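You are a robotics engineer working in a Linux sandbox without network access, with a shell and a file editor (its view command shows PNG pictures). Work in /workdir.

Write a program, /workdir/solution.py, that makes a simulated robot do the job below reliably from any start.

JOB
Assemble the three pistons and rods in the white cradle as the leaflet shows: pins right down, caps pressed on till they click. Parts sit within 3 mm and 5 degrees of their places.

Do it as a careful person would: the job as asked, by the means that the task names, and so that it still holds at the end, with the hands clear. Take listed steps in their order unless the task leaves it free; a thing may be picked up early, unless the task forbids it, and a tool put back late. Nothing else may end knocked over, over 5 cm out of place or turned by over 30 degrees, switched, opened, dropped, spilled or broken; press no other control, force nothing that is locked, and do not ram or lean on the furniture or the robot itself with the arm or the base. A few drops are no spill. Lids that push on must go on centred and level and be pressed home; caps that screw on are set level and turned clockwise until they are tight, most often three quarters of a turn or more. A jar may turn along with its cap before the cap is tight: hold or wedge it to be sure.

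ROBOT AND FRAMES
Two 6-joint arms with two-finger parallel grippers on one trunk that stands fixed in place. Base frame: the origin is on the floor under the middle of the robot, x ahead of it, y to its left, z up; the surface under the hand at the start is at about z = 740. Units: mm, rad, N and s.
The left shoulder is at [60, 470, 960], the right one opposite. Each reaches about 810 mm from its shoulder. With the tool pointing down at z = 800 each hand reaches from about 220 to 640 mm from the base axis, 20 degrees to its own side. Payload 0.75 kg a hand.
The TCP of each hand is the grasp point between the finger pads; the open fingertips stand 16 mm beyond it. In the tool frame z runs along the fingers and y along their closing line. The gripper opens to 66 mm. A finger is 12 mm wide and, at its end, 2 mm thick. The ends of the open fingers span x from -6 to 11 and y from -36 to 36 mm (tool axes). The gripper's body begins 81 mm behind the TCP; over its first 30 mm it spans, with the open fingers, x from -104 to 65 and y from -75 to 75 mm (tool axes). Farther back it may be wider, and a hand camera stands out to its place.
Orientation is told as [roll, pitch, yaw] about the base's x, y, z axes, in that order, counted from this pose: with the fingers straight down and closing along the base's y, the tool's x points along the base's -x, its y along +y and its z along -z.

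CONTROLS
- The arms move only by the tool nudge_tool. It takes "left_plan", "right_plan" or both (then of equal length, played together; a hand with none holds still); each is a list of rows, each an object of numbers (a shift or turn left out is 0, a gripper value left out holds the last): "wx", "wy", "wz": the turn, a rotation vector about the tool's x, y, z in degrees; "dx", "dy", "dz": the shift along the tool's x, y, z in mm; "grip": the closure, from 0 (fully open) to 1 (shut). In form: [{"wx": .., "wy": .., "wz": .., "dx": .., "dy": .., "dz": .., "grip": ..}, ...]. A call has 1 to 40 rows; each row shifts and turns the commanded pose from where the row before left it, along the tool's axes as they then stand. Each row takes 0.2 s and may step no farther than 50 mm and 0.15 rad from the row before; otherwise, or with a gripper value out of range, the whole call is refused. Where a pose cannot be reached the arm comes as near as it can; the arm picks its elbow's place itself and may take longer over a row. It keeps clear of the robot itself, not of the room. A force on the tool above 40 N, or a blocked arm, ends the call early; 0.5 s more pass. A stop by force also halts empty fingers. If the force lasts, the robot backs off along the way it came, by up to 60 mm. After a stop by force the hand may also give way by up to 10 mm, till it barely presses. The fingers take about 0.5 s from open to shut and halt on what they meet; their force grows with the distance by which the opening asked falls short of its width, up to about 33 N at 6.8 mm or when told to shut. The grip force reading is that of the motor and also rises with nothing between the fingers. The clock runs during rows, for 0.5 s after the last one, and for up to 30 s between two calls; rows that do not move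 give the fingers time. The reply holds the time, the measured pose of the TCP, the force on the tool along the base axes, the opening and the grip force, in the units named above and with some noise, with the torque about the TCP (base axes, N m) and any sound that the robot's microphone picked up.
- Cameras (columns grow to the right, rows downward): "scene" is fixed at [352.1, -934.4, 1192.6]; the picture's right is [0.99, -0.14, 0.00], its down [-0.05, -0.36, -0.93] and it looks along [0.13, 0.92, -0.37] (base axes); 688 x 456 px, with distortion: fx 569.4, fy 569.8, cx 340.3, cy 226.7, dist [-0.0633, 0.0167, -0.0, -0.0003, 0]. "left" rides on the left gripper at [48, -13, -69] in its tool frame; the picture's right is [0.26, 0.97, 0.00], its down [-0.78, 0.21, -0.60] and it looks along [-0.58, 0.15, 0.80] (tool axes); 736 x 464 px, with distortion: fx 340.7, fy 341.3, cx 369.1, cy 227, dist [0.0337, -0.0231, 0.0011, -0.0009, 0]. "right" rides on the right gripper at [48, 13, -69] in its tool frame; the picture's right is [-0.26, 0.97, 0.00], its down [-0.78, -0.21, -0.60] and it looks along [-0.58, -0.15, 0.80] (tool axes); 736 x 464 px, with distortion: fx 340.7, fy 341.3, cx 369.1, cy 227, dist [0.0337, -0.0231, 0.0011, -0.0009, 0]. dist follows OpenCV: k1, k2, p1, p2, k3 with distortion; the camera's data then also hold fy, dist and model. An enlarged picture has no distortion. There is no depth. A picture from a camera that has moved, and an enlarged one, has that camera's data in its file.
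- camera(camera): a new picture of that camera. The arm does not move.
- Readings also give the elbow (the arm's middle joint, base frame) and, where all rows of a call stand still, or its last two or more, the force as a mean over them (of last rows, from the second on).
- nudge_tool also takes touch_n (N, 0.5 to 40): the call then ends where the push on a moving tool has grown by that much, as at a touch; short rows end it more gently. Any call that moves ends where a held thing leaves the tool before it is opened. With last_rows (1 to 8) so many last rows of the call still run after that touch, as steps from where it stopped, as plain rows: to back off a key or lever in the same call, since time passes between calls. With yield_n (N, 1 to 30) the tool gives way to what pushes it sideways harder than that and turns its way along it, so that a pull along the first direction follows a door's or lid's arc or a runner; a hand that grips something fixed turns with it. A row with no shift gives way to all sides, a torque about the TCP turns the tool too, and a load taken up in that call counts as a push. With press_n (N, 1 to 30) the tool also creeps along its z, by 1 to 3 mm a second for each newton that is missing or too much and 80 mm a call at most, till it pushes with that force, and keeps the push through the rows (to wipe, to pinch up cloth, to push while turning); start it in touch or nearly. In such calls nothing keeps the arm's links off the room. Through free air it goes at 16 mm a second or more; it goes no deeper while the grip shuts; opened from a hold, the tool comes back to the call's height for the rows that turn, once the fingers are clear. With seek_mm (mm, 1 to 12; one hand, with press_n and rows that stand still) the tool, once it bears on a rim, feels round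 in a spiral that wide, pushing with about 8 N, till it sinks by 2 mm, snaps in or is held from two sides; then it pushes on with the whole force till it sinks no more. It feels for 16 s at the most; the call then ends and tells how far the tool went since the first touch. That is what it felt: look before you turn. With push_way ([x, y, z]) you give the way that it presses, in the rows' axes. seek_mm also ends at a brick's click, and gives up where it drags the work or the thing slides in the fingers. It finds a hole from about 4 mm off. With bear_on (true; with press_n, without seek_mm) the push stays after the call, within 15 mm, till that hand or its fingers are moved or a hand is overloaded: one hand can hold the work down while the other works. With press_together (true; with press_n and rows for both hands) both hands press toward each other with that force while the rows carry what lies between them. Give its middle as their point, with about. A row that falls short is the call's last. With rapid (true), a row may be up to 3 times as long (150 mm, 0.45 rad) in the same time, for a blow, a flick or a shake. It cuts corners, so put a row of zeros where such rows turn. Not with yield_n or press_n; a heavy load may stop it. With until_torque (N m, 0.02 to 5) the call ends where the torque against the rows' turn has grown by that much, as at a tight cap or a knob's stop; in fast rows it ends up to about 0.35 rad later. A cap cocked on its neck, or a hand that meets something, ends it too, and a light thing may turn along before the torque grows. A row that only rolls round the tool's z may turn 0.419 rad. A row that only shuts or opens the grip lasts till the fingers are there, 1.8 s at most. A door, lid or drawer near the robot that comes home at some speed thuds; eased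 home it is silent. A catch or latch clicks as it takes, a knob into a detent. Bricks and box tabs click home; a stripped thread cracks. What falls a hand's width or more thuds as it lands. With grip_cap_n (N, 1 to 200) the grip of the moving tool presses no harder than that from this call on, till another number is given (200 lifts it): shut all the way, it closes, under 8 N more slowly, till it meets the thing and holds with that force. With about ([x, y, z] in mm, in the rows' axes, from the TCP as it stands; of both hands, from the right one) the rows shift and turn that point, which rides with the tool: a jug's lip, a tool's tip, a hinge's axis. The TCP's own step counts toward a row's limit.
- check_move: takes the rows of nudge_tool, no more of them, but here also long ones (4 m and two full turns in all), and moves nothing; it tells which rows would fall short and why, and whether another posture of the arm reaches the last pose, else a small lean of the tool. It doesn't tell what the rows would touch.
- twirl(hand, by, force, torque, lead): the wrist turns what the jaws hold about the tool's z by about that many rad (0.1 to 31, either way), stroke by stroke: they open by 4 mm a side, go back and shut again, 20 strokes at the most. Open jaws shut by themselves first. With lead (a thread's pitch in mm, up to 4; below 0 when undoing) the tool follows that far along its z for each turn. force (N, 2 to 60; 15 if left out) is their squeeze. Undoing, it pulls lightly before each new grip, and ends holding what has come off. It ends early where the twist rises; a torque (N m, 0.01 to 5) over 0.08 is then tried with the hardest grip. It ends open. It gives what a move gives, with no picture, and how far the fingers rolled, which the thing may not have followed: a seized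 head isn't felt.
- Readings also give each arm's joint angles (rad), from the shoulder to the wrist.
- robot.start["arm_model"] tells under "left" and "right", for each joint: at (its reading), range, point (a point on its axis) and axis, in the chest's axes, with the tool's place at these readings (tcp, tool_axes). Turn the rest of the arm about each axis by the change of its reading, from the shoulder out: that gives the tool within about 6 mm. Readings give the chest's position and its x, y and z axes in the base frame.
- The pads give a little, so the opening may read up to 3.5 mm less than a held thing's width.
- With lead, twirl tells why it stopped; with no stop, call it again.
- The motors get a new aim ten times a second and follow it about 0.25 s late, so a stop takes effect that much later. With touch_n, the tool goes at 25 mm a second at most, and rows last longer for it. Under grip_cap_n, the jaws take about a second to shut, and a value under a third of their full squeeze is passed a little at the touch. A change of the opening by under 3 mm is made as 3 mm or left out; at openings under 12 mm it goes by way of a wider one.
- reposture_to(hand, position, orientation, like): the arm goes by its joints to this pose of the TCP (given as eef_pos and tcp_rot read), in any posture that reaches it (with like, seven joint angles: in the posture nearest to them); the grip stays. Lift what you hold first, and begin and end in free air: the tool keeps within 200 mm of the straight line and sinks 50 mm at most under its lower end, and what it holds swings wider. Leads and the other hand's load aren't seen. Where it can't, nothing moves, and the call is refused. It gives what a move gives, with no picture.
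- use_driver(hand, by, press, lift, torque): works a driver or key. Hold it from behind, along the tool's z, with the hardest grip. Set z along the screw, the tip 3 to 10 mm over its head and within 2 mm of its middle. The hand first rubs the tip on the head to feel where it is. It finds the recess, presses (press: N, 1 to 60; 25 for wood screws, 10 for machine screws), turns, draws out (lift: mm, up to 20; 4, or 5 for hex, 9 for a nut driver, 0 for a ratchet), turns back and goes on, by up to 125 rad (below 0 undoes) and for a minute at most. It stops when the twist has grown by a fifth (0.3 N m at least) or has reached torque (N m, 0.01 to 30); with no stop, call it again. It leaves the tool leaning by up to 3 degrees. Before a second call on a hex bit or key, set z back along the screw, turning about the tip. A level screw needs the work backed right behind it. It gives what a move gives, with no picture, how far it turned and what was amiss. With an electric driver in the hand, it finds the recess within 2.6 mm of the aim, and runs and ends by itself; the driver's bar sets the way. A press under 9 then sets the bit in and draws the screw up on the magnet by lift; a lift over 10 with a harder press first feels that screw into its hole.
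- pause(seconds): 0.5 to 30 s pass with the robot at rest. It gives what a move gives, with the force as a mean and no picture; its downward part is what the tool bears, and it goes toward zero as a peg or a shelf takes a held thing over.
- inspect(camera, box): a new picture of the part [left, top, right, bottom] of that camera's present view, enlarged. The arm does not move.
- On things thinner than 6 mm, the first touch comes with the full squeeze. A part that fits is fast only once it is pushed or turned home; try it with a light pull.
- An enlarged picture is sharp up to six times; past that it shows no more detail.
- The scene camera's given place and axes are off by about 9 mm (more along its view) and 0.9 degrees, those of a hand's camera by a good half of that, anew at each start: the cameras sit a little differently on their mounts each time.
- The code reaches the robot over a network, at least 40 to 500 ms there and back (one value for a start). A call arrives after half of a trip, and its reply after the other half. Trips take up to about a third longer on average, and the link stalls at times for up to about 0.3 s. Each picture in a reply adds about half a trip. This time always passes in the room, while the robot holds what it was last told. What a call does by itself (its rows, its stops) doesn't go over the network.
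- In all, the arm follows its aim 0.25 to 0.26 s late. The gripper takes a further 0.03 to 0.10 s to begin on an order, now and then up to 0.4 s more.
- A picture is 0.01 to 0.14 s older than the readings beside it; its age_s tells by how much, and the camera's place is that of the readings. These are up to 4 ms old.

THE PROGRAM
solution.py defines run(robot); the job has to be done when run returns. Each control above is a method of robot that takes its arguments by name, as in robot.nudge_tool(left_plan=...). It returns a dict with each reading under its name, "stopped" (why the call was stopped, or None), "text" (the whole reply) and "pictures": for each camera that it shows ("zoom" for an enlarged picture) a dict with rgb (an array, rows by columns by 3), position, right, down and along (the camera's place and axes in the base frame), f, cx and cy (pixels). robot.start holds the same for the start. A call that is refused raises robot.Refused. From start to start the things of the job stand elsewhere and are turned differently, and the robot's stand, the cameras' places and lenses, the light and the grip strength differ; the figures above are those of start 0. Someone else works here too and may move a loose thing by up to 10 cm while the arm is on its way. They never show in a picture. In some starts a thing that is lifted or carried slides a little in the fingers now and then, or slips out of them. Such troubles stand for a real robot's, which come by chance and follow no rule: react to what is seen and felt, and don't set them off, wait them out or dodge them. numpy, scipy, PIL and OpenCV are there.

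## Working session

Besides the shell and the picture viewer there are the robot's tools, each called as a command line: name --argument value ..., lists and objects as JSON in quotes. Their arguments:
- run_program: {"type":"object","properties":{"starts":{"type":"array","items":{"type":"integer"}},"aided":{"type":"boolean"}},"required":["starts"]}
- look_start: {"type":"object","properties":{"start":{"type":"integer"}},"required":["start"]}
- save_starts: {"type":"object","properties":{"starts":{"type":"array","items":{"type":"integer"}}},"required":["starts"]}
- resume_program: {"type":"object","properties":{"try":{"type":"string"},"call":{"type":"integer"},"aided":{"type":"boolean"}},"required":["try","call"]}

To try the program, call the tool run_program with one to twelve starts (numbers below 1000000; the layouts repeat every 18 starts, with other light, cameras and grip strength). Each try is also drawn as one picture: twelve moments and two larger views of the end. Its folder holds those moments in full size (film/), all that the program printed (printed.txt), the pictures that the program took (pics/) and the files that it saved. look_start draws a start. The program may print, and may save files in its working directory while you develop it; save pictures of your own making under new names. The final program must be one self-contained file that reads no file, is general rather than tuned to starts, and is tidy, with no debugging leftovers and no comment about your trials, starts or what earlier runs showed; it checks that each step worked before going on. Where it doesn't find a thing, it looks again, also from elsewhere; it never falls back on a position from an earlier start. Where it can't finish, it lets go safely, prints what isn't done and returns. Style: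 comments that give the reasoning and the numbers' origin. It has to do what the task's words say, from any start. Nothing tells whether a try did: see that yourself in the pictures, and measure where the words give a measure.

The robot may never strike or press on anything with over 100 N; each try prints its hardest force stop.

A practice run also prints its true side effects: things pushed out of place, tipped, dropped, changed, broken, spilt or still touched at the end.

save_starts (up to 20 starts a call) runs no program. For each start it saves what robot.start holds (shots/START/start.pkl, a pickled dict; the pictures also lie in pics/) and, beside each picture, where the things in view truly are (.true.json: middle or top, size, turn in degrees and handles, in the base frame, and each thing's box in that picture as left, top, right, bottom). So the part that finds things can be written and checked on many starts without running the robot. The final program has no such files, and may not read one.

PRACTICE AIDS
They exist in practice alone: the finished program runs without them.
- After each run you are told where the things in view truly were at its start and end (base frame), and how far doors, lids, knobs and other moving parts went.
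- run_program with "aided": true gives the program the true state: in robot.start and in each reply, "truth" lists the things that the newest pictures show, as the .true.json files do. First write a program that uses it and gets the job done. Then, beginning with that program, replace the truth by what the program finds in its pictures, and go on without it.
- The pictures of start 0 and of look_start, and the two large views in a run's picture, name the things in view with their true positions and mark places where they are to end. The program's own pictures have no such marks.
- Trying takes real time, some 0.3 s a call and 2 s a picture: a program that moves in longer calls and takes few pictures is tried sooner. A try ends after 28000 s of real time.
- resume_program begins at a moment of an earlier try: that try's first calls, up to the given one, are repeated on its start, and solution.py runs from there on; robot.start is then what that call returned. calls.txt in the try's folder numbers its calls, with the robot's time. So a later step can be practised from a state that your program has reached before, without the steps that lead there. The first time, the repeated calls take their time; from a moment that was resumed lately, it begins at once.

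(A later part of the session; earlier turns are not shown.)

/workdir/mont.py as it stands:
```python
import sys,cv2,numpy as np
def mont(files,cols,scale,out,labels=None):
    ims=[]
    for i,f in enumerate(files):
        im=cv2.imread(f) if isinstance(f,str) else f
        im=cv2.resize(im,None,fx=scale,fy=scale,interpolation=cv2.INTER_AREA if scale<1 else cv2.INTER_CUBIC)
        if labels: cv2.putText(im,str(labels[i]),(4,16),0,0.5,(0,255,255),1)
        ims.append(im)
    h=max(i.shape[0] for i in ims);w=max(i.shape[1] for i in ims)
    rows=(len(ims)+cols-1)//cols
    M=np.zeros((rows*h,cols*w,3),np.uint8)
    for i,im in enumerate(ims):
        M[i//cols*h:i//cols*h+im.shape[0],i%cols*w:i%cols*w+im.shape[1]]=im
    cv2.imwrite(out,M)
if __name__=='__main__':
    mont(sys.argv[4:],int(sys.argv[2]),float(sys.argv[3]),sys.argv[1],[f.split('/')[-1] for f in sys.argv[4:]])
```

```bash
cd /workdir && cat sol/g_kinds.py sol/h_eyes.py sol/i_hands.py
```

```text
# ------------------------------------------------------------------------------------------------ the four kinds of part

def pinches(width, cost, point, depth, step=5, roll=0.0):
    """Grasps from all round a closing line that runs along y, or is rolled from it about x.

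    A grasp is the tool's pose in the part's axes, the width between the fingers and a cost. The fingers' ends go
    past the point by depth: as they toe in, they hold a round thing only if they reach beyond its widest line.
    """
    for angle in np.radians(np.arange(-180, 180, step)):
        yield pose(rx(roll) @ lean(0, angle), point) @ shift(-TIP[0], 0, depth - TIP[2]), width, cost


class Kind:
    """weight (N) and centre of mass; home: its pose in its lane's axes; turns: those that leave it looking the same;
    rests: how it may lie on a level top, first as it is laid out, then as it may fall; patch: the least and the most
    bare metal that it shows (mm2); grasps: see pinches."""

    def __init__(self, name, model, weight, centre, home, turns, rests, patch, grasps):
        self.name, self.model, self.weight, self.centre, self.home = name, model, weight, centre, home
        self.turns, self.rests, self.patch = np.array([pose(R) for R in turns]), rests, patch
        self.grasps = grasps


class Part(Body):
    def __init__(self, kind, at):
        super().__init__(kind.model, at)
        self.kind, self.lane, self.clicked = kind, None, False


def resting(model, R):
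    """The model turned so, its middle over the origin and its lowest point on z = 0."""
    T = pose(R) @ shift(*-model.middle)
    return shift(z=-apply(T, model.tris.reshape(-1, 3))[:, 2].min()) @ T


FLIP = [np.eye(3), rx(np.pi)]
QUARTER = np.pi / 2
# On a level top a piston tips back from its crown on to the edge of its skirt.
TIPPED = ry(-np.arctan2(29 - FLAT, 35))

PISTONS = Kind("piston", PISTON, 2.3, (31, 0, 0), shift(0.6, 0, AXIS), [np.eye(3)],
               [shift(-26, 0, AXIS + 1)] + [resting(PISTON, R) for R in (TIPPED, rx(QUARTER), rx(1.1), rx(-1.1),
                                                                         ry(QUARTER), ry(-QUARTER))], (900, 6000),
               [(G @ pose(rz(spin)), width, cost) for spin in (0, np.pi)
                for x in (6, 16, 30, 43) for roll in (-0.26, -0.13, 0, 0.13, 0.26) for depth in (7, 4)
                for G, width, cost in pinches(58, abs(x - 34) / 200 + abs(roll) / 3 + (7 - depth) / 40, (x, 0, 0), depth, 4, roll)])
RODS = Kind("rod", ROD, 2.2, (42, 0, 0), shift(0.6 + BORE - SPAN, 0, LANE + HALF), FLIP,
            [resting(ROD, np.eye(3))], (1100, 6000),
            [(G, width, 0.15 * abs(G[0, 2])) for G, width, _ in pinches(19, 0, (41, 0, 0), 2)])
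PINS = Kind("pin", PIN, 0.35, (0, 0, 0), shift(0.6 + BORE, 0, AXIS + 1),
            [R @ rz(a) for R in FLIP for a in np.radians(np.arange(0, 360, 15))],
            [shift(z=23), resting(PIN, ry(QUARTER))], (40, 900),
            [g for depth, cost in ((5, 0), (1.5, 0.2)) for g in pinches(15, cost, (0, 0, 13), depth) if g[0][2, 2] < -0.3])
CAPS = Kind("cap", CAP, 0.45, (-10, 0, 0), RODS.home, FLIP,
            [resting(CAP, R) for R in (np.eye(3), ry(QUARTER), ry(-QUARTER))], (350, 1900),
            list(pinches(55, 0, (-6, 0, 0), -2)))
KINDS = PISTONS, RODS, PINS, CAPS


# ------------------------------------------------------------------------------------------------ finding the parts

def bare_metal(shot, scene):
    """Patches of bare metal that the known things don't explain, as (place, area in mm2, places of its pixels).

    Wood is warm in colour even where stained or shaded, and metal isn't; on the cradle, metal is darker.
    """
    view = shot.views[0]
    rgb, uv = view.grid()
    _, stuff, _, owner = (a.reshape(*rgb.shape[:2], *a.shape[1:]) for a in cast(shot.placed(scene), view.rays(uv)))
    P = on_plane(shot, view, uv, TABLE + 15).reshape(rgb.shape)
    within = (P[..., 0] > 230) & (P[..., 0] < 820) & (np.abs(P[..., 1]) < 580)
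    total = rgb.sum(-1) + 12
    warm = (rgb[..., 0] - rgb[..., 2]) / total

    def inner(mask):
        return cv2.erode(mask.astype(np.uint8), np.ones((3, 3))) > 0

    table, cradle = inner(owner < 0) & within, inner(owner == 0) & (stuff != BLACK)
    metal = table & (warm < 0.72 * np.median(warm[table])) if table.sum() > 500 else np.zeros_like(table)
    if (cradle & (stuff == WHITE)).sum() > 100:
        dark = total < 0.55 * np.median(total[cradle & (stuff == WHITE)])
        metal |= inner(cradle & dark & (likeness(rgb, GREEN) < 0.3))
    count, labels = cv2.connectedComponents(cv2.dilate(metal.astype(np.uint8), np.ones((3, 3))))
    area = (3 * np.linalg.norm(P - shot.pose[:3, 3], axis=2) / view.f) ** 2
    area *= (np.linalg.norm(view.rays(uv), axis=1) ** -3).reshape(area.shape)
    masks = [metal & (labels == k) for k in range(1, count)]
    return [(P[m].mean(0), area[m].sum(), P[m]) for m in masks]


class Eyes(Cell):
    """Finds the parts and keeps their poses up to date."""

    def recognise(self, arm, patch, kinds, fallen):
        """The part that makes a patch of metal, from an enlarged picture; None if none of these kinds fits."""
        place, area, pixels = patch
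        kinds = [k for k in kinds if k.patch[0] < area < k.patch[1]]
        if not kinds:
            return None
        shot, scene = arm.shoot((place, 2.6 * max(k.model.radius for k in kinds) + 20)), self.scene(arm)
        eye, best = shot.pose[:3, 3], (0, None)
        floor = TABLE + LANE * (self.cradle.distance([(*place[:2], TABLE + 3)]) < 0)
        for kind in kinds:
            for rest in kind.rests if fallen else kind.rests[:1]:
                middle = apply(rest, kind.model.middle)[2] + floor
                spot = eye + (place - eye) * (middle - eye[2]) / (place[2] - eye[2])
                # A step of the turn moves the model's ends by about 5 mm.
                count = 1 if kind is PINS and rest[2, 2] > 0.9 else int(1.2 * kind.model.radius)
                poses = [pose(rz(a), (*spot[:2], floor)) @ rest for a in np.arange(count) * 2 * np.pi / count]
                for T in search(shot, kind.model, poses, 12 + 0.3 * kind.model.radius, scene, 3):
                    ray = apply(T, kind.model.middle) - eye
                    part = Part(kind, shift(*ray * ((middle - eye[2]) / ray[2] - 1)) @ T)
                    doubt = lying(T, 6, 8, 0.1, 0.15) if fallen else lying(T, 6, 1, 0.01, 0.15)
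                    fit = Fit([shot], {part: doubt}, [], scene + [part], 3.0)
                    # It has to lie on the pictured edges, and to cover the patch: a cap also fits a rod's end.
                    cover = np.mean(cast([(kind.model, inv(shot.pose) @ part.pose)], apply(inv(shot.pose), pixels))[3] == 0)
                    merit = fit.share[part] * min(1, cover / 0.7) * (fit.shown[part] > 4 * kind.model.radius)
                    NOTE('recognise', fit, part, place, area, cover, merit)
                    if merit > best[0]:
                        best = merit, part
        return best[1] if best[0] > 0.55 else None

    def hunt(self, kinds, stands, fallen=False):
        """Looks from one stand (arm, place) after another till all three of each of these kinds are known."""
        def missing():
            return [k for k in kinds if sum(p.kind is k for p in self.parts) < 3]

        for arm, place in stands:
            if not missing():
                break
            self.face(arm, np.array([*place[:2], TABLE]), 0, 0.05, 270)
            shot = arm.shoot()
            for patch in sorted(bare_metal(shot, self.scene(arm)), key=lambda p: np.linalg.norm(p[0][:2] - place[:2])):
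                # Beyond 45 degrees from straight down, parts hide one another; a later stand will do better.
                if np.linalg.norm(patch[0][:2] - shot.pose[:2, 3]) < 1.1 * (shot.pose[2, 3] - TABLE):
                    part = self.recognise(arm, patch, missing(), fallen)
                    if part and all(np.linalg.norm(part.middle - p.middle) > 12 for p in self.parts):
                        self.parts.append(part)
        return not missing()

    def stands(self, arm):
        """Places to look at that cover an arm's side of the table twice over."""
        return [(arm, np.array([x, y * arm.side])) for x, y in
                ((400, 230), (540, 230), (560, 380), (420, 400), (330, 300), (480, 300), (600, 300), (620, 450),
                 (520, 100), (340, 80))]

    def survey(self):
        """Finds all twelve parts; those that stand in racks are looked for on the left first, the others on the right."""
        left, right = self.arms
        for kinds, first, second in (((RODS, CAPS), right, left), ((PISTONS, PINS), left, right)):
            self.hunt(kinds, self.stands(first) + self.stands(second))
        for part in self.parts:
            if part.kind is PISTONS:
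                self.racks.append(Body(PISTON_RACK, part.pose))
            elif part.kind is PINS:
                self.racks.append(Body(PIN_RACK, pose(self.cradle.pose[:3, :3], part.middle)))

    def lose(self, part):
        """Looks for a part that has fallen or been moved: round where it was last known, and then everywhere."""
        self.parts.remove(part)
        places = [part.middle[:2] + step for step in ((0, 0), (-90, 0), (0, 110), (0, -110), (90, 0))]
        stands = [(self.arms[int(place[1] < 0)], place) for place in places]
        stands += sorted(self.stands(self.arms[0]) + self.stands(self.arms[1]), key=lambda s: np.linalg.norm(s[1] - places[0]))
        self.hunt([part.kind], stands, True)

    def look(self, arm, loose, reach=4.0, guesses=()):
        """Measures parts anew, {part: covariance}, and tells whether the first of them was found.

        Near the cradle they are measured against it. All that lies there is then set where this camera sees it,
        which cancels what is left of the arm's own error at this posture.
        """
        part, scene = next(iter(loose)), self.scene(arm)
        near = [p for p in self.parts if self.cradle.distance([p.middle]) < 60]
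        local = part in near
        shot = arm.shoot(*[(arm.tool[:3, 3], 1000)] * local,
                         *[(p.middle, 2.3 * p.model.radius + 4 * reach) for p in reversed(loose)])
        loose = {**loose, shot: CAMERA_SPREAD} if local else loose
        before = {item: item.pose for item in loose}

        def beginnings():
            yield from [before[part], *guesses]
            yield from search(shot, part.model, [before[part] @ twist(x * spread(0, 0.12)) for x in
                                                 np.r_[np.eye(6)[2:], -np.eye(6)[3:]]], 12, [b for b in scene if b is not part])

        best = 0.45, before
        for part.pose in beginnings():
            fit = Fit([shot], loose, [self.cradle] * local, scene, reach)
            NOTE('look', fit, before)
            # A later beginning has to be clearly better, as the first is the likeliest.
            if fit.share[part] > best[0] and fit.shown[part] > 1.5 * part.model.radius:
                best = fit.share[part] + 0.04, {item: item.pose for item in loose}
            for item in loose:
                item.pose = before[item]
            if best[0] > 0.7:
                break
        for item in loose:
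            item.pose = best[1][item]
        back = arm.tool @ arm.mount @ inv(shot.pose)
        for body in {self.cradle, *near, part}:
            body.pose = back @ body.pose
        if arm.load in loose:
            arm.hold = inv(arm.tool) @ arm.load.pose
        return best[1] is not before


# ------------------------------------------------------------------------------------------------ taking and putting down

def span(width):
    """The opening with which the fingers come and go."""
    return min(66.0, width + 20)


def stand_off(T):
    """Back from a grasp to where the part shows clear of the fingers, and these pass over it."""
    return shift(z=max(0, 38 + 60 * T[2, 2])) @ T @ shift(z=-60)


def settled(part, across=0.8):
    """The covariance of a part that lies in its place in the cradle."""
    return lying(part.pose, across, 0.3, 0.005, 0.01 * across)


class Hands(Eyes):
    """Chooses grasps and moves parts about. A part often needs both arms, as neither reaches the whole table."""

    def lane(self, lane):
        return self.cradle.pose @ shift(y=lane * PITCH)

    def reach(self, arm, tools):
        """Marks for a stack of tool poses: 0 below 0.2 rad to spare at the joints, there or just above; 1 from 0.45."""
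        flat = tools.reshape(-1, 4, 4)
        ease = np.minimum(arm.ease(flat), arm.ease(shift(z=35) @ flat) + 0.05) * (flat[:, 2, 2] < -0.2)
        return ((ease > 0.2) * (np.minimum(ease / 0.45, 1) + 0.1 * np.minimum(ease, 0.8))).reshape(tools.shape[:-2])

    def best_turn(self, arm, part, at, G, width):
        """Marks for a grasp on a part at a pose, full ones with 4 mm of room; and the like-looking pose to use."""
        poses, best = at @ part.kind.turns, (0.0, at)
        marks, bodies = self.reach(arm, poses @ G), [b for b in self.things() if b is not part]
        for k in np.argsort(-marks):
            if marks[k] <= best[0]:
                break
            room = min(self.clearance(apply(T, arm.hand(span(width))[1].skin), those, 4)
                       for T, those in ((poses[k] @ G, bodies), (stand_off(poses[k] @ G), [TRUNK])))
            best = max(best, (marks[k] * room / 4, poses[k]), key=lambda b: b[0])
        return best

    def leg(self, part, A, B):
        """The best arm and grasp for taking a part from one pose to another, as (marks, arm, grasp)."""
        grasps, best = part.kind.grasps, (0.0, None, None)
        held = part.kind.turns[:, None] @ np.array([G for G, _, _ in grasps])
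        bound = np.array([np.minimum(self.reach(arm, A @ held).max(0), self.reach(arm, B @ held).max(0))
                          for arm in self.arms]) * [1 - cost for _, _, cost in grasps]
        for a, g in zip(*np.unravel_index(np.argsort(-bound, axis=None), bound.shape)):
            if bound[a, g] <= best[0]:
                break
            arm, (G, width, cost) = self.arms[a], grasps[g]
            marks = min(self.best_turn(arm, part, T, G, width)[0] for T in (A, B)) * (1 - cost)
            best = max(best, (marks, arm, grasps[g]), key=lambda b: b[0])
        return best

    def stops(self, part):
        """Free places within reach of both arms: the near end of the middle lane, and the table before the cradle."""
        rest = part.kind.rests[part.kind is PISTONS]
        bodies = [b for b in self.parts if b is not part]
        sites = [(-158 + part.model.middle[0] - part.model.skin[:, 0].min(), 0, LANE)]
        sites += [(-190 - part.model.radius, y, 0) for y in (0, 70, -70)]
        places = [self.cradle.pose @ shift(*site) @ rest for site in sites]
        return [T for T in places if self.clearance(apply(shift(z=15) @ T, part.model.skin), bodies) > 14][:2]

    def plan(self, part, goals, start=None, legs=2):
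        """The first leg of the best way to one of some goals (pose, cost), as (marks, arm, grasp, pose to bring it to).

        A way is as good as its worst grasp; each further leg costs a third.
        """
        start = part.pose if start is None else start
        ways = []
        for goal, cost in goals:
            marks, arm, grasp = self.leg(part, start, goal)
            ways.append((marks * (1 - cost), arm, grasp, goal))
        for stop in self.stops(part) if legs > 1 else ():
            if max(w[0] for w in ways) < 0.62 and distance(stop, start) > 15:
                marks, arm, grasp = self.leg(part, start, stop)
                ways.append((min(marks, marks and self.plan(part, goals, stop, legs - 1)[0]) * 2 / 3, arm, grasp, stop))
        return max(ways, key=lambda w: w[0])

    def grip(self, arm, part, grasp):
        """Looks at a part from close by and grips it."""
        G, width, _ = grasp
        part.pose = self.best_turn(arm, part, part.pose, G, width)[1]
        self.travel(arm, stand_off(part.pose @ G))
        if not self.look(arm, {part: lying(part.pose, 5, 1.5, 0.015, 0.06)}, 6.0):
            self.lose(part)
            raise Trouble(f"the {part.kind.name} is not where it was")
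        if abs(arm.opening - span(width)) > 3:
            arm.open_to(span(width))
        left = arm.descend(part.pose @ G, within=1.0)
        NOTE('at grasp', left, gap(part.pose @ G, arm.tool) * DEG)
        if np.linalg.norm(left) > 5:
            raise Trouble(f"the fingers did not get round the {part.kind.name}")
        arm.open_to(0)
        NOTE('shut', arm.opening, gap(part.pose @ G, arm.tool) * DEG)
        # The pads give by up to 3.5 mm.
        if not width - 4.5 < arm.opening < width + 2.5:
            arm.open_to(span(width))
            raise Trouble(f"the fingers did not close on the {part.kind.name} as they should")
        # The fingers centre the part along their closing line; in the other ways it stays where it lay.
        arm.load, arm.hold = part, shift(*gap(arm.tool, part.pose @ G)[:3] * (1, 0, 1)) @ inv(G)

    def take(self, arm, part, grasp):
        """Grips a part, lifts it and sees how it sits in the fingers."""
        self.grip(arm, part, grasp)
        arm.glide(shift(z=35) @ arm.tool, 8)
        self.check_hold(arm, 3.0)

    def check_hold(self, arm, reach=2.0, beside=()):
        """Measures the part in the fingers, where it may have slid, along with the cradle and parts beside it."""
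        part = arm.load
        if not self.look(arm, {part: spread(reach, 0.03 * reach), **{p: settled(p) for p in beside}}, reach):
            raise Trouble(f"the {part.kind.name} has slid in the fingers")
        NOTE('hold', pp(inv(arm.hold)))

    def bring(self, arm, site, above, beside=()):
        """Carries the load to a height above a site, and looks. A site is a function that gives a pose, as a look
        may mend what it rests on. Gives such a function again, for the like-looking pose that suits the hand."""
        marks, at = self.best_turn(arm, arm.load, site(), inv(arm.hold), arm.opening)
        if marks <= 0:
            raise Trouble(f"the {arm.load.kind.name} sits too badly in the fingers")
        turn = inv(site()) @ at
        self.travel(arm, shift(z=above) @ site() @ turn @ inv(arm.hold))
        self.check_hold(arm, beside=beside)
        return lambda: site() @ turn

    def lower(self, arm, at, sink=0.7):
        """Lowers the load on to what will bear it; gives how far it stays above its pose."""
        centre = arm.load.kind.centre
        arm.descend(shift(z=-sink) @ at @ inv(arm.hold), apply(arm.hold, centre), 1.0)
        NOTE('lowered', gap(at, arm.load.pose) * DEG)
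        return (apply(arm.load.pose, centre) - apply(at, centre))[2]

    def let_go(self, arm):
        """Opens the fingers without a push on them, and backs off."""
        arm.relax()
        arm.load = None
        arm.open_to(span(arm.opening))
        arm.glide(stand_off(arm.tool), 15)

    def set_down(self, arm, at):
        part = arm.load
        at = self.bring(arm, lambda: at, 25)()
        self.lower(arm, at)
        self.let_go(arm)
        part.pose = at
        if not self.look(arm, {part: lying(at, 3, 1, 0.03, 0.05)}):
            self.lose(part)

    def free_hands(self):
        """After trouble: empties the hands, and finds what has fallen from them."""
        for arm in self.arms:
            part = arm.load
            if part and arm.opening < 5:
                arm.load = None
                arm.open_to(66)
                self.lose(part)
            elif part:
                # Only what has something right under it may be let go where it is.
                others = [b for b in self.things() if b is not part]
                if self.clearance(apply(part.pose, part.model.skin), others) > 2:
                    at = max((self.best_turn(arm, part, T, inv(arm.hold), arm.opening) for T in self.stops(part)),
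                             key=lambda b: b[0])[1]
                    self.travel(arm, shift(z=30) @ at @ inv(arm.hold))
                    self.lower(arm, at)
                self.let_go(arm)
                if not self.look(arm, {part: spread(5, 0.1)}):
                    self.lose(part)
```

```bash
cd /workdir && cat sol/j_job.py dev.py exp.py sub.py lg.sh mk.sh
```

```text
# ------------------------------------------------------------------------------------------------ the job

EYE = np.array([SPAN, 0, 0])


class Job(Hands):
    def member(self, kind, lane):
        return next(p for p in self.parts if p.kind is kind and p.lane == lane)

    def home(self, kind, lane):
        """Where a part is to end. Each goes by the one before it, since these have some play in the cradle."""
        T = self.lane(lane) @ kind.home
        if kind is CAPS:
            rod = inv(T) @ self.member(RODS, lane).pose
            return T @ pose(rz(heading(rod)), (*rod[:2, 3], 0))
        if kind is not PISTONS:
            bore = apply(inv(T) @ self.member(PISTONS, lane).pose, (BORE, 0, 0))
            T = T @ shift(*(bore - EYE * (kind is RODS))[:2])
        return T

    def error(self, part, lane):
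        """The twist from a part's home to where it is; for a rod, that of its eye."""
        point = shift(*EYE * (part.kind is RODS))
        home = self.home(part.kind, lane) @ point
        return min((gap(home, part.pose @ turn @ point) for turn in part.kind.turns), key=lambda x: np.linalg.norm(x[3:]))

    def sits(self, part, lane):
        """Half of what the job allows, which is also what the next part's chamfers take up."""
        x = self.error(part, lane) * spread(1, (1, 1, part.kind is not PINS))
        NOTE('sits', part.kind.name, lane, x * DEG)
        return (np.linalg.norm(x[:2]) < 1.7 + 0.8 * (part.kind is PISTONS) and abs(x[2]) < 2 and np.linalg.norm(x[3:]) < 0.06
                and (part.clicked or part.kind is not CAPS))

    def engaged(self, part, lane):
        """Whether a part is so far in the one before it that it can't be lifted off, or has no need to be."""
        x = self.error(part, lane)
        lo, hi = {PISTONS: ((0, 0, 0), (0, 0, 0)), RODS: ((-45, -14, -5), (15, 14, 6)),
                  PINS: ((-4, -4, -5), (4, 4, 34)), CAPS: ((-24, -5, -5), (5, 5, 6))}[part.kind]
        return ((x[:3] > lo) & (x[:3] < hi)).all() and np.linalg.norm(x[3:]) < 0.3

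    # -------------------------------------------------------------------------------------------- pistons

    def seat_piston(self, arm, lane):
        """The piston has 1.5 mm of room between the lane's end and the stop, so it goes down along the stop."""
        piston = arm.load
        at = shift(z=-12) @ self.bring(arm, lambda: shift(z=12) @ self.home(PISTONS, lane), 22)()
        against, centre = at @ shift(1.3), apply(arm.hold, PISTONS.centre)
        # 12.5 mm over the seat the skirt is still above the lane, and the crown is already before the stop.
        arm.descend(shift(z=12.5) @ against @ inv(arm.hold), centre)
        NOTE('over', gap(at, piston.pose) * DEG)
        # At the middle seat the shoulder may come to its limit; the piston then slides down the rest by itself.
        height = next((z for z in range(-1, 12) if arm.ease(shift(z=z) @ against @ inv(arm.hold)) > 0.2), 12)
        arm.creep(arm.towards(apply(shift(z=height) @ against, PISTONS.centre), centre))
        NOTE('down', height, gap(at, piston.pose) * DEG)
        self.let_go(arm)
        held, piston.pose = piston.pose, at
        if not self.look(arm, {piston: spread(2, 0.05)}, 3.0, [held]):
            self.lose(piston)

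    # -------------------------------------------------------------------------------------------- rods and caps

    def flatten(self, part):
        """Lays a rod or cap flat on its lane, as the lane does with the real one."""
        T = inv(self.cradle.pose) @ part.pose
        part.pose = self.cradle.pose @ pose(rz(heading(T)) @ FLIP[int(T[2, 2] < 0)], (*T[:2, 3], LANE + HALF))

    def look_flat(self, arm, part, beside):
        self.flatten(part)
        if not self.look(arm, {part: lying(part.pose, 1.5, 0.4, 0.01, 0.02), beside: settled(beside)}, 2.5):
            raise Trouble(f"the {part.kind.name} does not lie on its lane as it should")

    def slide(self, arm, point, place, within=0.8):
        """Slides the load over the lane till a point of it is over a place; gives how far off it ends."""
        point, height = apply(arm.hold, point), apply(arm.tool, TIP)[2]

        def left():
            return np.r_[(place - apply(arm.tool, point))[:2], height - apply(arm.tool, TIP)[2]]

        return np.linalg.norm(arm.creep(left, within, 4.0, 20.0)[:2])

    def lay_rod(self, arm, lane):
        """42 mm back, the eye is 8 mm clear of the piston's skirt."""
        self.lower(arm, self.bring(arm, lambda: self.home(RODS, lane) @ shift(-42), 22)(), 0)
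        self.slide_rod(arm, lane)

    def slide_rod(self, arm, lane):
        rod, piston = arm.load, self.member(PISTONS, lane)
        self.flatten(rod)
        arm.hold = inv(arm.tool) @ rod.pose
        for _ in range(3):
            self.slide(arm, EYE, apply(self.home(RODS, lane) @ shift(-8), EYE), 1.5)
            self.look_flat(arm, rod, piston)
            miss = self.slide(arm, EYE, apply(self.home(RODS, lane) @ shift(-0.2), EYE))
            NOTE('rod', self.error(rod, lane) * DEG)
            if miss < 1.3:
                break
        self.let_go(arm)
        self.look_flat(arm, rod, piston)

    def lay_cap(self, arm, lane):
        """30 mm back, the cap is 9 mm clear of the studs."""
        rod = self.member(RODS, lane)
        self.lower(arm, self.bring(arm, lambda: self.home(CAPS, lane) @ shift(-30), 22, [rod])(), 0.5)
        self.look_flat(arm, arm.load, rod)
        self.slide(arm, np.zeros(3), apply(self.home(CAPS, lane), (-22.5, 0, 0)))
        NOTE('cap', self.error(arm.load, lane) * DEG)
        self.press_cap(arm, lane)

    def press_cap(self, arm, lane):
        """The push goes through rod, pin and piston into the cradle's stop."""
        cap, home, self.heard = arm.load, self.home(CAPS, lane), ""

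        def clicked():
            cap.clicked |= "snap" in self.heard or "click" in self.heard
            return cap.clicked

        miss = self.slide(arm, np.zeros(3), home[:3, 3], 1.5)
        NOTE('cap', self.error(cap, lane) * DEG)
        if miss > 15:
            self.slide(arm, np.zeros(3), apply(home, (-32, 0, 0)), 2.0)
            raise Trouble("the cap did not go on the studs")
        arm.press(home[:3, 0], arm.hold[:3, 3], 26, clicked)
        clicked()
        NOTE('cap', self.error(cap, lane) * DEG)
        self.let_go(arm)
        self.look_flat(arm, cap, self.member(RODS, lane))

    # -------------------------------------------------------------------------------------------- pins

    def insert_pin(self, arm, lane):
        """The fingers lead the pin through the piston's wall and into the rod's eye; it slides down the rest."""
        pin, piston = arm.load, self.member(PISTONS, lane)
        site = self.bring(arm, lambda: shift(z=18) @ self.home(PINS, lane), 40, [piston])
        foot = np.array([0, 0, -19 * np.sign(site()[2, 2])])
        arm.descend(shift(z=25) @ site() @ inv(arm.hold), apply(arm.hold, foot), 1.5)
        self.check_hold(arm, beside=[piston])
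        NOTE('pin', apply(pin.pose, foot) - apply(site(), foot), pp(pin.pose))
        for height in (21.5, -2):
            left = arm.creep(arm.towards(apply(shift(z=height) @ site(), foot), apply(arm.hold, foot)), 1.0)
            NOTE('pin', apply(pin.pose, foot) - apply(site(), foot), pp(pin.pose))
        if left[2] < -17:
            arm.glide(shift(z=20) @ arm.tool)
            raise Trouble("the pin did not go into its hole")
        self.let_go(arm)
        self.look_pin(arm, pin, lane)

    def look_pin(self, arm, pin, lane):
        pin.pose, piston = self.home(PINS, lane), self.member(PISTONS, lane)
        heights = [shift(z=z) @ pin.pose for z in range(4, 32, 4)]
        if not self.look(arm, {pin: lying(pin.pose, 1, 3, 0.02, 0.01), piston: settled(piston)}, 2.5, heights):
            self.lose(pin)

    def press_pin(self, pin, lane):
        """Pushes a pin that has stuck down with a corner of the shut fingers."""
        top, corner = pin.middle + (0, 0, 19), np.array([7.5, 0, 15.6])
        depth = top[2] - self.home(PINS, lane)[2, 3] - 19
        ways = [(arm, pose(R, top - R @ corner)) for arm in self.arms
                for R in (lean(arm.bearing(top), tilt) for tilt in np.arange(0.3, 1.1, 0.05))]
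        arm, goal = max(ways, key=lambda w: min(w[0].ease(shift(z=-depth) @ w[1]), 0.35) - 0.1 * w[1][2, 2])
        self.travel(arm, shift(z=30) @ goal)
        arm.open_to(0)
        arm.descend(shift(z=1) @ goal, corner, 1.5)
        left = arm.towards(top - (0, 0, depth), corner)
        arm.creep(left, 1.5, give=6.0)
        arm.press(np.array([0, 0, -1.0]), corner, 24, lambda: left()[2] > -0.5)
        arm.glide(stand_off(arm.tool))
        arm.open_to(50)
        self.look_pin(arm, pin, lane)

    # -------------------------------------------------------------------------------------------- all together

    def goals(self, kind, lane):
        """Poses in which the fingers may leave a part in its lane, and what speaks against each."""
        home = self.home(kind, lane)
        if kind is PISTONS:
            return [(shift(z=drop) @ home, drop / 40) for drop in (0, 4, 8, 12)]
        return [(shift(z=18 * (kind is PINS)) @ home, 0)]

    def advance(self, part, lane):
        """One step that brings a part nearer to its place."""
        kind, goals = part.kind, self.goals(part.kind, lane)
        if self.engaged(part, lane) and kind is PINS:
            return self.press_pin(part, lane)
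        marks, arm, grasp, goal = self.plan(part, goals, legs=1 if self.engaged(part, lane) else 2)
        if marks <= 0:
            marks, arm, grasp, goal = self.plan(part, goals, legs=3)
        if marks <= 0:
            raise Trouble(f"no hand can take the {kind.name} where it lies")
        NOTE('plan', kind.name, lane, round(marks, 2), arm.name, desc(grasp[0]), pp(inv(self.cradle.pose) @ goal))
        if self.engaged(part, lane):
            self.grip(arm, part, grasp)
            return (self.slide_rod if kind is RODS else self.press_cap)(arm, lane)
        self.take(arm, part, grasp)
        if any(goal is g for g, _ in goals):
            {PISTONS: self.seat_piston, RODS: self.lay_rod, PINS: self.insert_pin, CAPS: self.lay_cap}[kind](arm, lane)
        else:
            self.set_down(arm, goal)

    def install(self, kind, lane):
        """Goes on with the nearest free part of a kind till it is seen to sit in the lane."""
        for _ in range(12):
            try:
                self.free_hands()
                free = [p for p in self.parts if p.kind is kind and p.lane is None]
                if not free:
                    if not self.hunt([kind], self.stands(self.arms[0]) + self.stands(self.arms[1]), True):
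                        return False
                    continue
                home = apply(self.home(kind, lane), kind.model.middle)
                # One that has been brought to the middle of the table comes before all that lie to the sides.
                part = min(free, key=lambda p: np.linalg.norm((p.middle - (home[0], 0.4 * home[1], home[2])) * (0.3, 1, 0)))
                if self.sits(part, lane):
                    part.lane = lane
                    return True
                self.advance(part, lane)
            except Trouble as trouble:
                NOTE('TROUBLE', trouble)
        return False

    def assemble(self):
        """In the leaflet's order. The middle piston goes first, as it needs most room for the hand; after that the
        middle lane comes last, as its near end is where parts change hands."""
        self.calibrate()
        self.survey()
        checkpoint(self, 'survey')
        self.rest()

    def rest(self):
        for kind in KINDS:
            for lane in (0, 1, -1) if kind is PISTONS else (1, -1, 0):
                if any(p.kind is kind and p.lane == lane for p in self.parts):
                    continue
                if not self.install(kind, lane):
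                    raise Trouble(f"the {kind.name} for lane {lane} could not be put in its place")
                checkpoint(self, f'{kind.name}{lane}')




# ---- development only
import pickle, time, traceback, os
np.set_printoptions(precision=2, suppress=True, linewidth=190)
DEG = spread(1, 180 / np.pi)
NCALL = [0]
_call = Cell.call
def call(self, control, **a):
    r = _call(self, control, **a); NCALL[0] += 1
    known = ('t:', 'left_', 'right_', 'chest', 'stops so far', 'left joints', 'right joints')
    if control != 'inspect':
        extra = [l for l in r['text'].split('\n') if l and not l.startswith(known)]
        if extra: log('TEXT', extra)
    return r
Cell.call = call
def overlay(fit, gamma=0.8):
    ims = {}
    for (shot, view, body, o), (J, r, w) in zip(fit.outlines, fit.last):
        im = ims.setdefault(id(view), np.ascontiguousarray((255 * np.clip(view.rgb / 255, 0, 1) ** gamma).astype(np.uint8)[..., ::-1]))
        uv = view.project(apply(inv(shot.pose) @ body.pose, o.points))
        for u, ok in zip(uv, (w > 0.15) & (np.abs(r) < 1.5)): cv2.circle(im, tuple((u * 16).astype(int).tolist()), 16, (255, 0, 0) if ok else (0, 0, 255), -1, cv2.LINE_AA, 4)
    return list(ims.values())
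def save_fit(fit, tag):
    for i, im in enumerate(overlay(fit)): cv2.imwrite(f'o{NCALL[0]:04d}_{tag}_{i}.jpg', im, [cv2.IMWRITE_JPEG_QUALITY, 85])
def report(cell, sights):
    print('cradle', cell.cradle.pose[:3, 3], np.degrees(heading(cell.cradle.pose)).round(2))
    for arm in cell.arms:
        E = np.array([gap(cell.cradle.pose @ s[2] @ inv(arm.mount), forward(arm.side, s[1] + arm.offset)) * DEG for s in sights if s[0] is arm])
        print(arm.name, len(E), 'off', (arm.offset * 1000).round(), 'mount', arm.mount[:3, 3], 'rms', np.sqrt((E ** 2).mean(0)), 'sag', (arm.sag * 1000).round())
def pack(shot):
    return dict(pose=shot.pose.copy(), views=[dict(rgb=v.rgb.astype(np.uint8), f=v.f, cx=v.centre[0], cy=v.centre[1]) for v in shot.views], mount=inv(shot.fingers[1]), opening=2 * shot.fingers[0].boxes[0, 0, 1])
LOG = None; LOOKS = {}; TROUBLES = []
def log(*a):
    global LOG
    LOG = LOG or open('log.txt', 'w'); print(f'[{NCALL[0]}]', *a, file=LOG, flush=True)
def pp(T):
    return '%s %s' % (T[:3, 3].round(1), np.degrees(Rotation.from_matrix(T[:3, :3]).as_euler('xyz')).round(1))
def NOTE(what, *a):
    if what == 'recognise':
        fit, part, place, area, cover, merit = a
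        log('rec', part.kind.name, place.round(), 'area %d share %.2f shown %d cover %.2f merit %.2f' % (area, fit.share[part], fit.shown[part], cover, merit), pp(part.pose))
        if merit > 0.4: save_fit(fit, 'rec_%s_%02d' % (part.kind.name, merit * 100))
    elif what == 'look':
        fit, before = a
        for b in fit.share:
            log('look', getattr(getattr(b, 'kind', None), 'name', 'cradle'), 'share %.2f shown %d' % (fit.share[b], fit.shown[b]), pp(b.pose), 'moved', gap(before[b], b.pose) * DEG if b in before else '', 'sd', np.sqrt(np.diag(fit.doubt[b])) * DEG if b in fit.doubt else '')
        LOOKS[NCALL[0]] = LOOKS.get(NCALL[0], -1) + 1; save_fit(fit, 'look' + 'abcdefghijklmnopqrstuvwxyz'[LOOKS[NCALL[0]]] * (LOOKS[NCALL[0]] > 0))
        if min(fit.share.values()) < 0.62 and not LOOKS[NCALL[0]]: pickle.dump(dict(shots=[pack(s) for s in {id(o[0]): o[0] for o in fit.outlines}.values()], bodies=[(getattr(getattr(b, 'kind', None), 'name', 'cradle'), before.get(b), b.pose) for b in fit.share]), open(f'look{NCALL[0]:04d}.pkl', 'wb'))
    else:
        log(what, *a)
        if what == 'TROUBLE': TROUBLES.append('%d %s' % (NCALL[0], str(a[0])[:60]))
def checkpoint(cell, tag):
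    S = dict(n=NCALL[0], cradle=cell.cradle.pose, racks=[(r.model is PIN_RACK, r.pose) for r in cell.racks], parts=[(KINDS.index(p.kind), p.pose, p.lane) for p in cell.parts],
             arms=[dict({k: getattr(a, k) for k in ('mount', 'offset', 'way', 'sag', 'friction', 'aim', 'hold')}, load=cell.parts.index(a.load) if a.load else None, lens={k: (v if k != 'rgb' else np.zeros(v.shape, np.uint8)) for k, v in a.lens.items()}) for a in cell.arms])
    pickle.dump(S, open(f'ck_{NCALL[0]:04d}_{tag}.pkl', 'wb')); log('checkpoint', tag)
def restore(cls, robot, f):
    S = pickle.load(open(f, 'rb')); cell = cls.__new__(cls); NCALL[0] = S['n']
    cell.robot, cell.reading, cell.heard, cell.cradle = robot, robot.start, '', None
    cell.place_cradle(S['cradle']); cell.racks = [Body(PIN_RACK if k else PISTON_RACK, T) for k, T in S['racks']]; cell.parts = []; cell.arms = []
    for k, T, lane in S['parts']:
        cell.parts.append(Part(KINDS[k], T)); cell.parts[-1].lane = lane; cell.parts[-1].clicked = lane is not None
    for name, d in zip(SIDE, S['arms']):
        a = Arm.__new__(Arm); a.__dict__.update(d); a.cell, a.name, a.side, a.hands = cell, name, SIDE[name], {}
        a.load = None if d['load'] is None else cell.parts[d['load']]; cell.arms.append(a)
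    return cell
def desc(G): return 'x%3.0f z%3.0f lean%3.0f roll%3.0f' % (*apply(G, TIP)[::2], np.degrees(np.arctan2(G[0, 2], -G[2, 2])), np.degrees(np.arcsin(G[2, 1]))) + ' spun' * int(G[1, 1] < 0)
RESUME=None
def run(robot):
    t0=time.time(); job=restore(Job,robot,RESUME) if RESUME else Job(robot)
    try:
        job.rest() if RESUME else job.assemble()
        print('DONE')
    except Trouble as t: print('FAILED',t)
    except Exception: print(traceback.format_exc()[-700:])
    job.free_hands()
    for arm in job.arms: job.park(arm)
    print(NCALL,round(time.time()-t0),round(time.process_time()),TROUBLES)
def sub(f,a,b,n=1):
    s=open(f).read(); assert s.count(a)>=1,(f,a); open(f,'w').write(s.replace(a,b) if n==0 else s.replace(a,b,n))
def between(f,a,b,new):
    s=open(f).read(); i=s.index(a); j=s.index(b,i) if b else len(s); open(f,'w').write(s[:i]+new+s[j:])
#!/bin/bash
# lg.sh RUN FROM TO [pattern to leave out]
awk -v a=$2 -v b=$3 '{n=substr($1,2)+0; if(n>=a&&n<=b) print}' /workdir/runs/$1/log.txt | grep -v "${4:- rec \|look cradle\|checkp}" | sed 's/ sd .*//; s/  */ /g' | cut -c1-${W:-170}
#!/bin/bash
# mk.sh [extra files]: builds solution.py
cd /workdir; cat sol/[a-y]_*.py "$@" > solution.py; python3 -c "import solution"
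```

```bash
cd /workdir && ./lg.sh 034_start6 185 313 | cut -c1-220 | head -120
```

```text
[185] creep [ 0. -1.09 -0. ] [-0.06 0.74 -0.66] -0.4
[185] at grasp [-0.6 0.45 -0.66] [-0.93 -0.57 0.33 -0.26 0.47 -0.21]
[186] shut 57.2 [-1.22 0.09 0.84 -0.31 0.45 -0.32]
[188] look piston share 0.93 shown 429 [458.8 0.1 822.9] [ 0. -15.4 7.5] moved [ 0.85 -0.04 -0.77 0.28 -1.57 0.54]
[188] hold [26. -0.2 8.9] [-179.5 54.4 179.9]
[191] look piston share 0.92 shown 867 [624.9 -73.7 809.1] [ 0.3 -0.2 4.3] moved [ 0.58 1.01 0.16 0.2 -0.2 -1.84]
[191] hold [25.8 0.2 8.7] [-179.2 54.3 -178. ]
[193] creep [ 1.21 0.67 -1.83] [ 2.29 1.16 -6.71] 0.0
[194] creep [-0. -0. -3.06] [ 2.07 0.97 -2. ] -1.5
[195] creep [ 0.86 0. -0. ] [ 0.89 -1.34 -1.59] -2.6
[196] creep [ 0.62 -6.92 -1.11] [ 0.72 -2.1 -1.05] -4.2
[197] creep [ 0.5 -1.47 -0.73] [ 0.57 -2.49 -0.56] -4.4
[198] creep [ 0.4 -1.74 -0. ] [ 0.24 -2.79 -0.59] -4.9
[199] creep [ 0. -1.95 -0. ] [ 0.18 -2.87 -0.59] -5.5
[200] creep [ 0. -2.01 -0. ] [-0.32 -2.65 -0.72] -6.2
[201] creep [-0. -1.86 -0. ] [-1. -2.34 -1.08] -6.7
[202] creep [-0. -1.64 -0.76] [-1.73 -2.12 -1.21] -6.8
[202] over [ 1.82 2.04 13.64 0.33 -0.12 1.29]
[203] creep [-0. -0. -2.94] [ -2.21 -1.61 -15.33] 3.5
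[204] creep [-0. -0. -6.5] [ -2.32 -1.72 -10.94] 5.6
[205] creep [-0. -0.88 -5.05] [ -3.09 -1.49 -10.64] 10.4
[205] down -1 [ 3.32 1.92 9.17 0.14 -0.84 1.63]
[210] look piston share 0.24 shown 1739 [622.4 -73. 777.1] [-0.5 -1.3 6.6] moved [ 0.07 -0.72 0.39 -0.7 -1.45 0.16]
[210] look piston share 0.30 shown 1860 [625.7 -69.8 785.1] [-0.5 -0.5 8.3] moved [ 3.73 2.07 8.39 -0.71 -0.63 1.91]
[210] look piston share 0.38 shown 1389 [621.6 -62.9 785.1] [-0.9 8.8 6.2] moved [ 0.42 9.39 8.42 -1.13 8.63 -0.11]
[210] look piston share 0.22 shown 1704 [621.5 -60.1 779.1] [ 6.7 -0.5 7.4] moved [ 0.57 12.14 2.43 6.51 -0.61 1.05]
[210] look piston share 0.26 shown 1734 [620.8 -60.6 777.1] [-0.7 -2.2 8.3] moved [-0.12 11.79 0.38 -0.93 -2.33 1.86]
[210] look piston share 0.25 shown 1696 [621.7 -66.2 780. ] [ 0.6 -0.6 13.4] moved [ 0.11 6.12 3.28 0.38 -0.72 7.01]
```

```bash
cd /workdir && awk '{n=substr($1,2)+0; if(n>=205&&n<=313) print}' runs/034_start6/log.txt | cut -c1-150 | head -60; ls runs/034_start6 | head -80 | tr '\n' ' '; sed -n 205,216p runs/034_start6/calls.txt | cut -c1-200
```

```text
[205]   creep [-0.   -0.88 -5.05] [ -3.09  -1.49 -10.64] 10.4
[205] down -1 [ 3.32  1.92  9.17  0.14 -0.84  1.63]
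[210] look cradle share 0.60 shown 202 [611.5  17.2 739.3] [0.2 0.1 6.4] moved  sd 
[210] look piston share 0.24 shown 1739 [622.4 -73.  777.1] [-0.5 -1.3  6.6] moved [ 0.07 -0.72  0.39 -0.7  -1.45  0.16] sd [0.9  0.45 0.61 0.59 0.36 
[210] look cradle share 0.72 shown 239 [611.5  17.2 739.3] [0.2 0.1 6.4] moved  sd 
[210] look piston share 0.30 shown 1860 [625.7 -69.8 785.1] [-0.5 -0.5  8.3] moved [ 3.73  2.07  8.39 -0.71 -0.63  1.91] sd [0.89 0.45 0.56 0.54 0.33 
[210] look cradle share 0.76 shown 245 [611.5  17.2 739.3] [0.2 0.1 6.4] moved  sd 
[210] look piston share 0.38 shown 1389 [621.6 -62.9 785.1] [-0.9  8.8  6.2] moved [ 0.42  9.39  8.42 -1.13  8.63 -0.11] sd [0.89 0.42 0.46 0.61 0.35 
[210] look cradle share 0.72 shown 273 [611.5  17.2 739.3] [0.2 0.1 6.4] moved  sd 
[210] look piston share 0.22 shown 1704 [621.5 -60.1 779.1] [ 6.7 -0.5  7.4] moved [ 0.57 12.14  2.43  6.51 -0.61  1.05] sd [0.88 0.47 0.56 0.77 0.45 
[210] look cradle share 0.70 shown 260 [611.5  17.2 739.3] [0.2 0.1 6.4] moved  sd 
[210] look piston share 0.26 shown 1734 [620.8 -60.6 777.1] [-0.7 -2.2  8.3] moved [-0.12 11.79  0.38 -0.93 -2.33  1.86] sd [0.83 0.44 0.62 0.59 0.32 
[210] look cradle share 0.78 shown 233 [611.5  17.2 739.3] [0.2 0.1 6.4] moved  sd 
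[210] look piston share 0.25 shown 1696 [621.7 -66.2 780. ] [ 0.6 -0.6 13.4] moved [ 0.11  6.12  3.28  0.38 -0.72  7.01] sd [0.93 0.52 0.6  0.88 0.45 
calls.txt ck_0067_survey.pkl ck_0122_piston0.pkl ck_0151_piston1.pkl film film.png log.txt look0181.pkl look0210.pkl o0047_rec_cap_62_0.jpg o0047_rec_cap_85_0.jpg o0047_rec_cap_87_0.jpg o0048_rec_cap_59_0.jpg o0048_rec_cap_73_0.jpg o0048_rec_cap_74_0.jpg o0049_rec_cap_45_0.jpg o0049_rec_cap_49_0.jpg o0049_rec_cap_83_0.jpg o0052_rec_rod_71_0.jpg o0052_rec_rod_72_0.jpg o0053_rec_rod_68_0.jpg o0053_rec_rod_69_0.jpg o0056_rec_rod_78_0.jpg o0060_rec_pin_75_0.jpg o0061_rec_pin_76_0.jpg o0062_rec_pin_77_0.jpg o0065_rec_piston_76_0.jpg o0065_rec_piston_77_0.jpg o0065_rec_piston_78_0.jpg o0066_rec_piston_73_0.jpg o0066_rec_piston_77_0.jpg o0067_rec_piston_78_0.jpg o0067_rec_piston_79_0.jpg o0069_look_0.jpg o0076_look_0.jpg o0079_look_0.jpg o0079_look_1.jpg o0094_look_0.jpg o0094_look_1.jpg o0098_look_0.jpg o0098_look_1.jpg o0098_lookb_0.jpg o0098_lookb_1.jpg o0098_lookc_0.jpg o0098_lookc_1.jpg o0098_lookd_0.jpg o0098_lookd_1.jpg o0098_looke_0.jpg o0098_looke_1.jpg o0106_look_0.jpg o0109_look_0.jpg o0109_look_1.jpg o0122_look_0.jpg o0122_look_1.jpg o0125_look_0.jpg o0135_look_0.jpg o0138_look_0.jpg o0138_look_1.jpg o0151_look_0.jpg o0151_look_1.jpg o0154_look_0.jpg o0161_look_0.jpg o0163_look_0.jpg o0177_look_0.jpg o0177_look_1.jpg o0177_lookb_0.jpg o0177_lookb_1.jpg o0177_lookc_0.jpg o0177_lookc_1.jpg o0181_look_0.jpg o0181_look_1.jpg o0188_look_0.jpg o0191_look_0.jpg o0191_look_1.jpg o0210_look_0.jpg o0210_look_1.jpg o0210_lookb_0.jpg o0210_lookb_1.jpg o0210_lookc_0.jpg o0210_lookc_1.jpg 205 349.2 s nudge_tool
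206 350.2 s nudge_tool
207 351.5 s nudge_tool
208 353.8 s nudge_tool
209 354.2 s inspect
210 354.7 s inspect
211 359.8 s nudge_tool
212 360.2 s inspect
213 362.1 s nudge_tool
214 362.5 s inspect
215 367.2 s nudge_tool
216 371.9 s nudge_tool
```

```bash
cd /workdir && ls runs/034_start6/pics | sed -n '60,90p' | tr '\n' ' '; python3 mont.py /tmp/m.png 2 0.8 runs/034_start6/o0210_lookb_0.jpg runs/034_start6/o0210_lookb_1.jpg $(ls runs/034_start6/pics/*.png | tail -n 48 | head -2)
```

```text
067_zoom.png 070_zoom.json 070_zoom.png 071_zoom.json 071_zoom.png 075_zoom.json 075_zoom.png 076_zoom.json 076_zoom.png 077_zoom.json 077_zoom.png 078_zoom.json 078_zoom.png 080_zoom.json 080_zoom.png 081_zoom.json 081_zoom.png 082_zoom.json 082_zoom.png 084_zoom.json 084_zoom.png 087_zoom.json 087_zoom.png 095_zoom.json 095_zoom.png 098_zoom.json 098_zoom.png 099_zoom.json 099_zoom.png 115_zoom.json 115_zoom.png 
```

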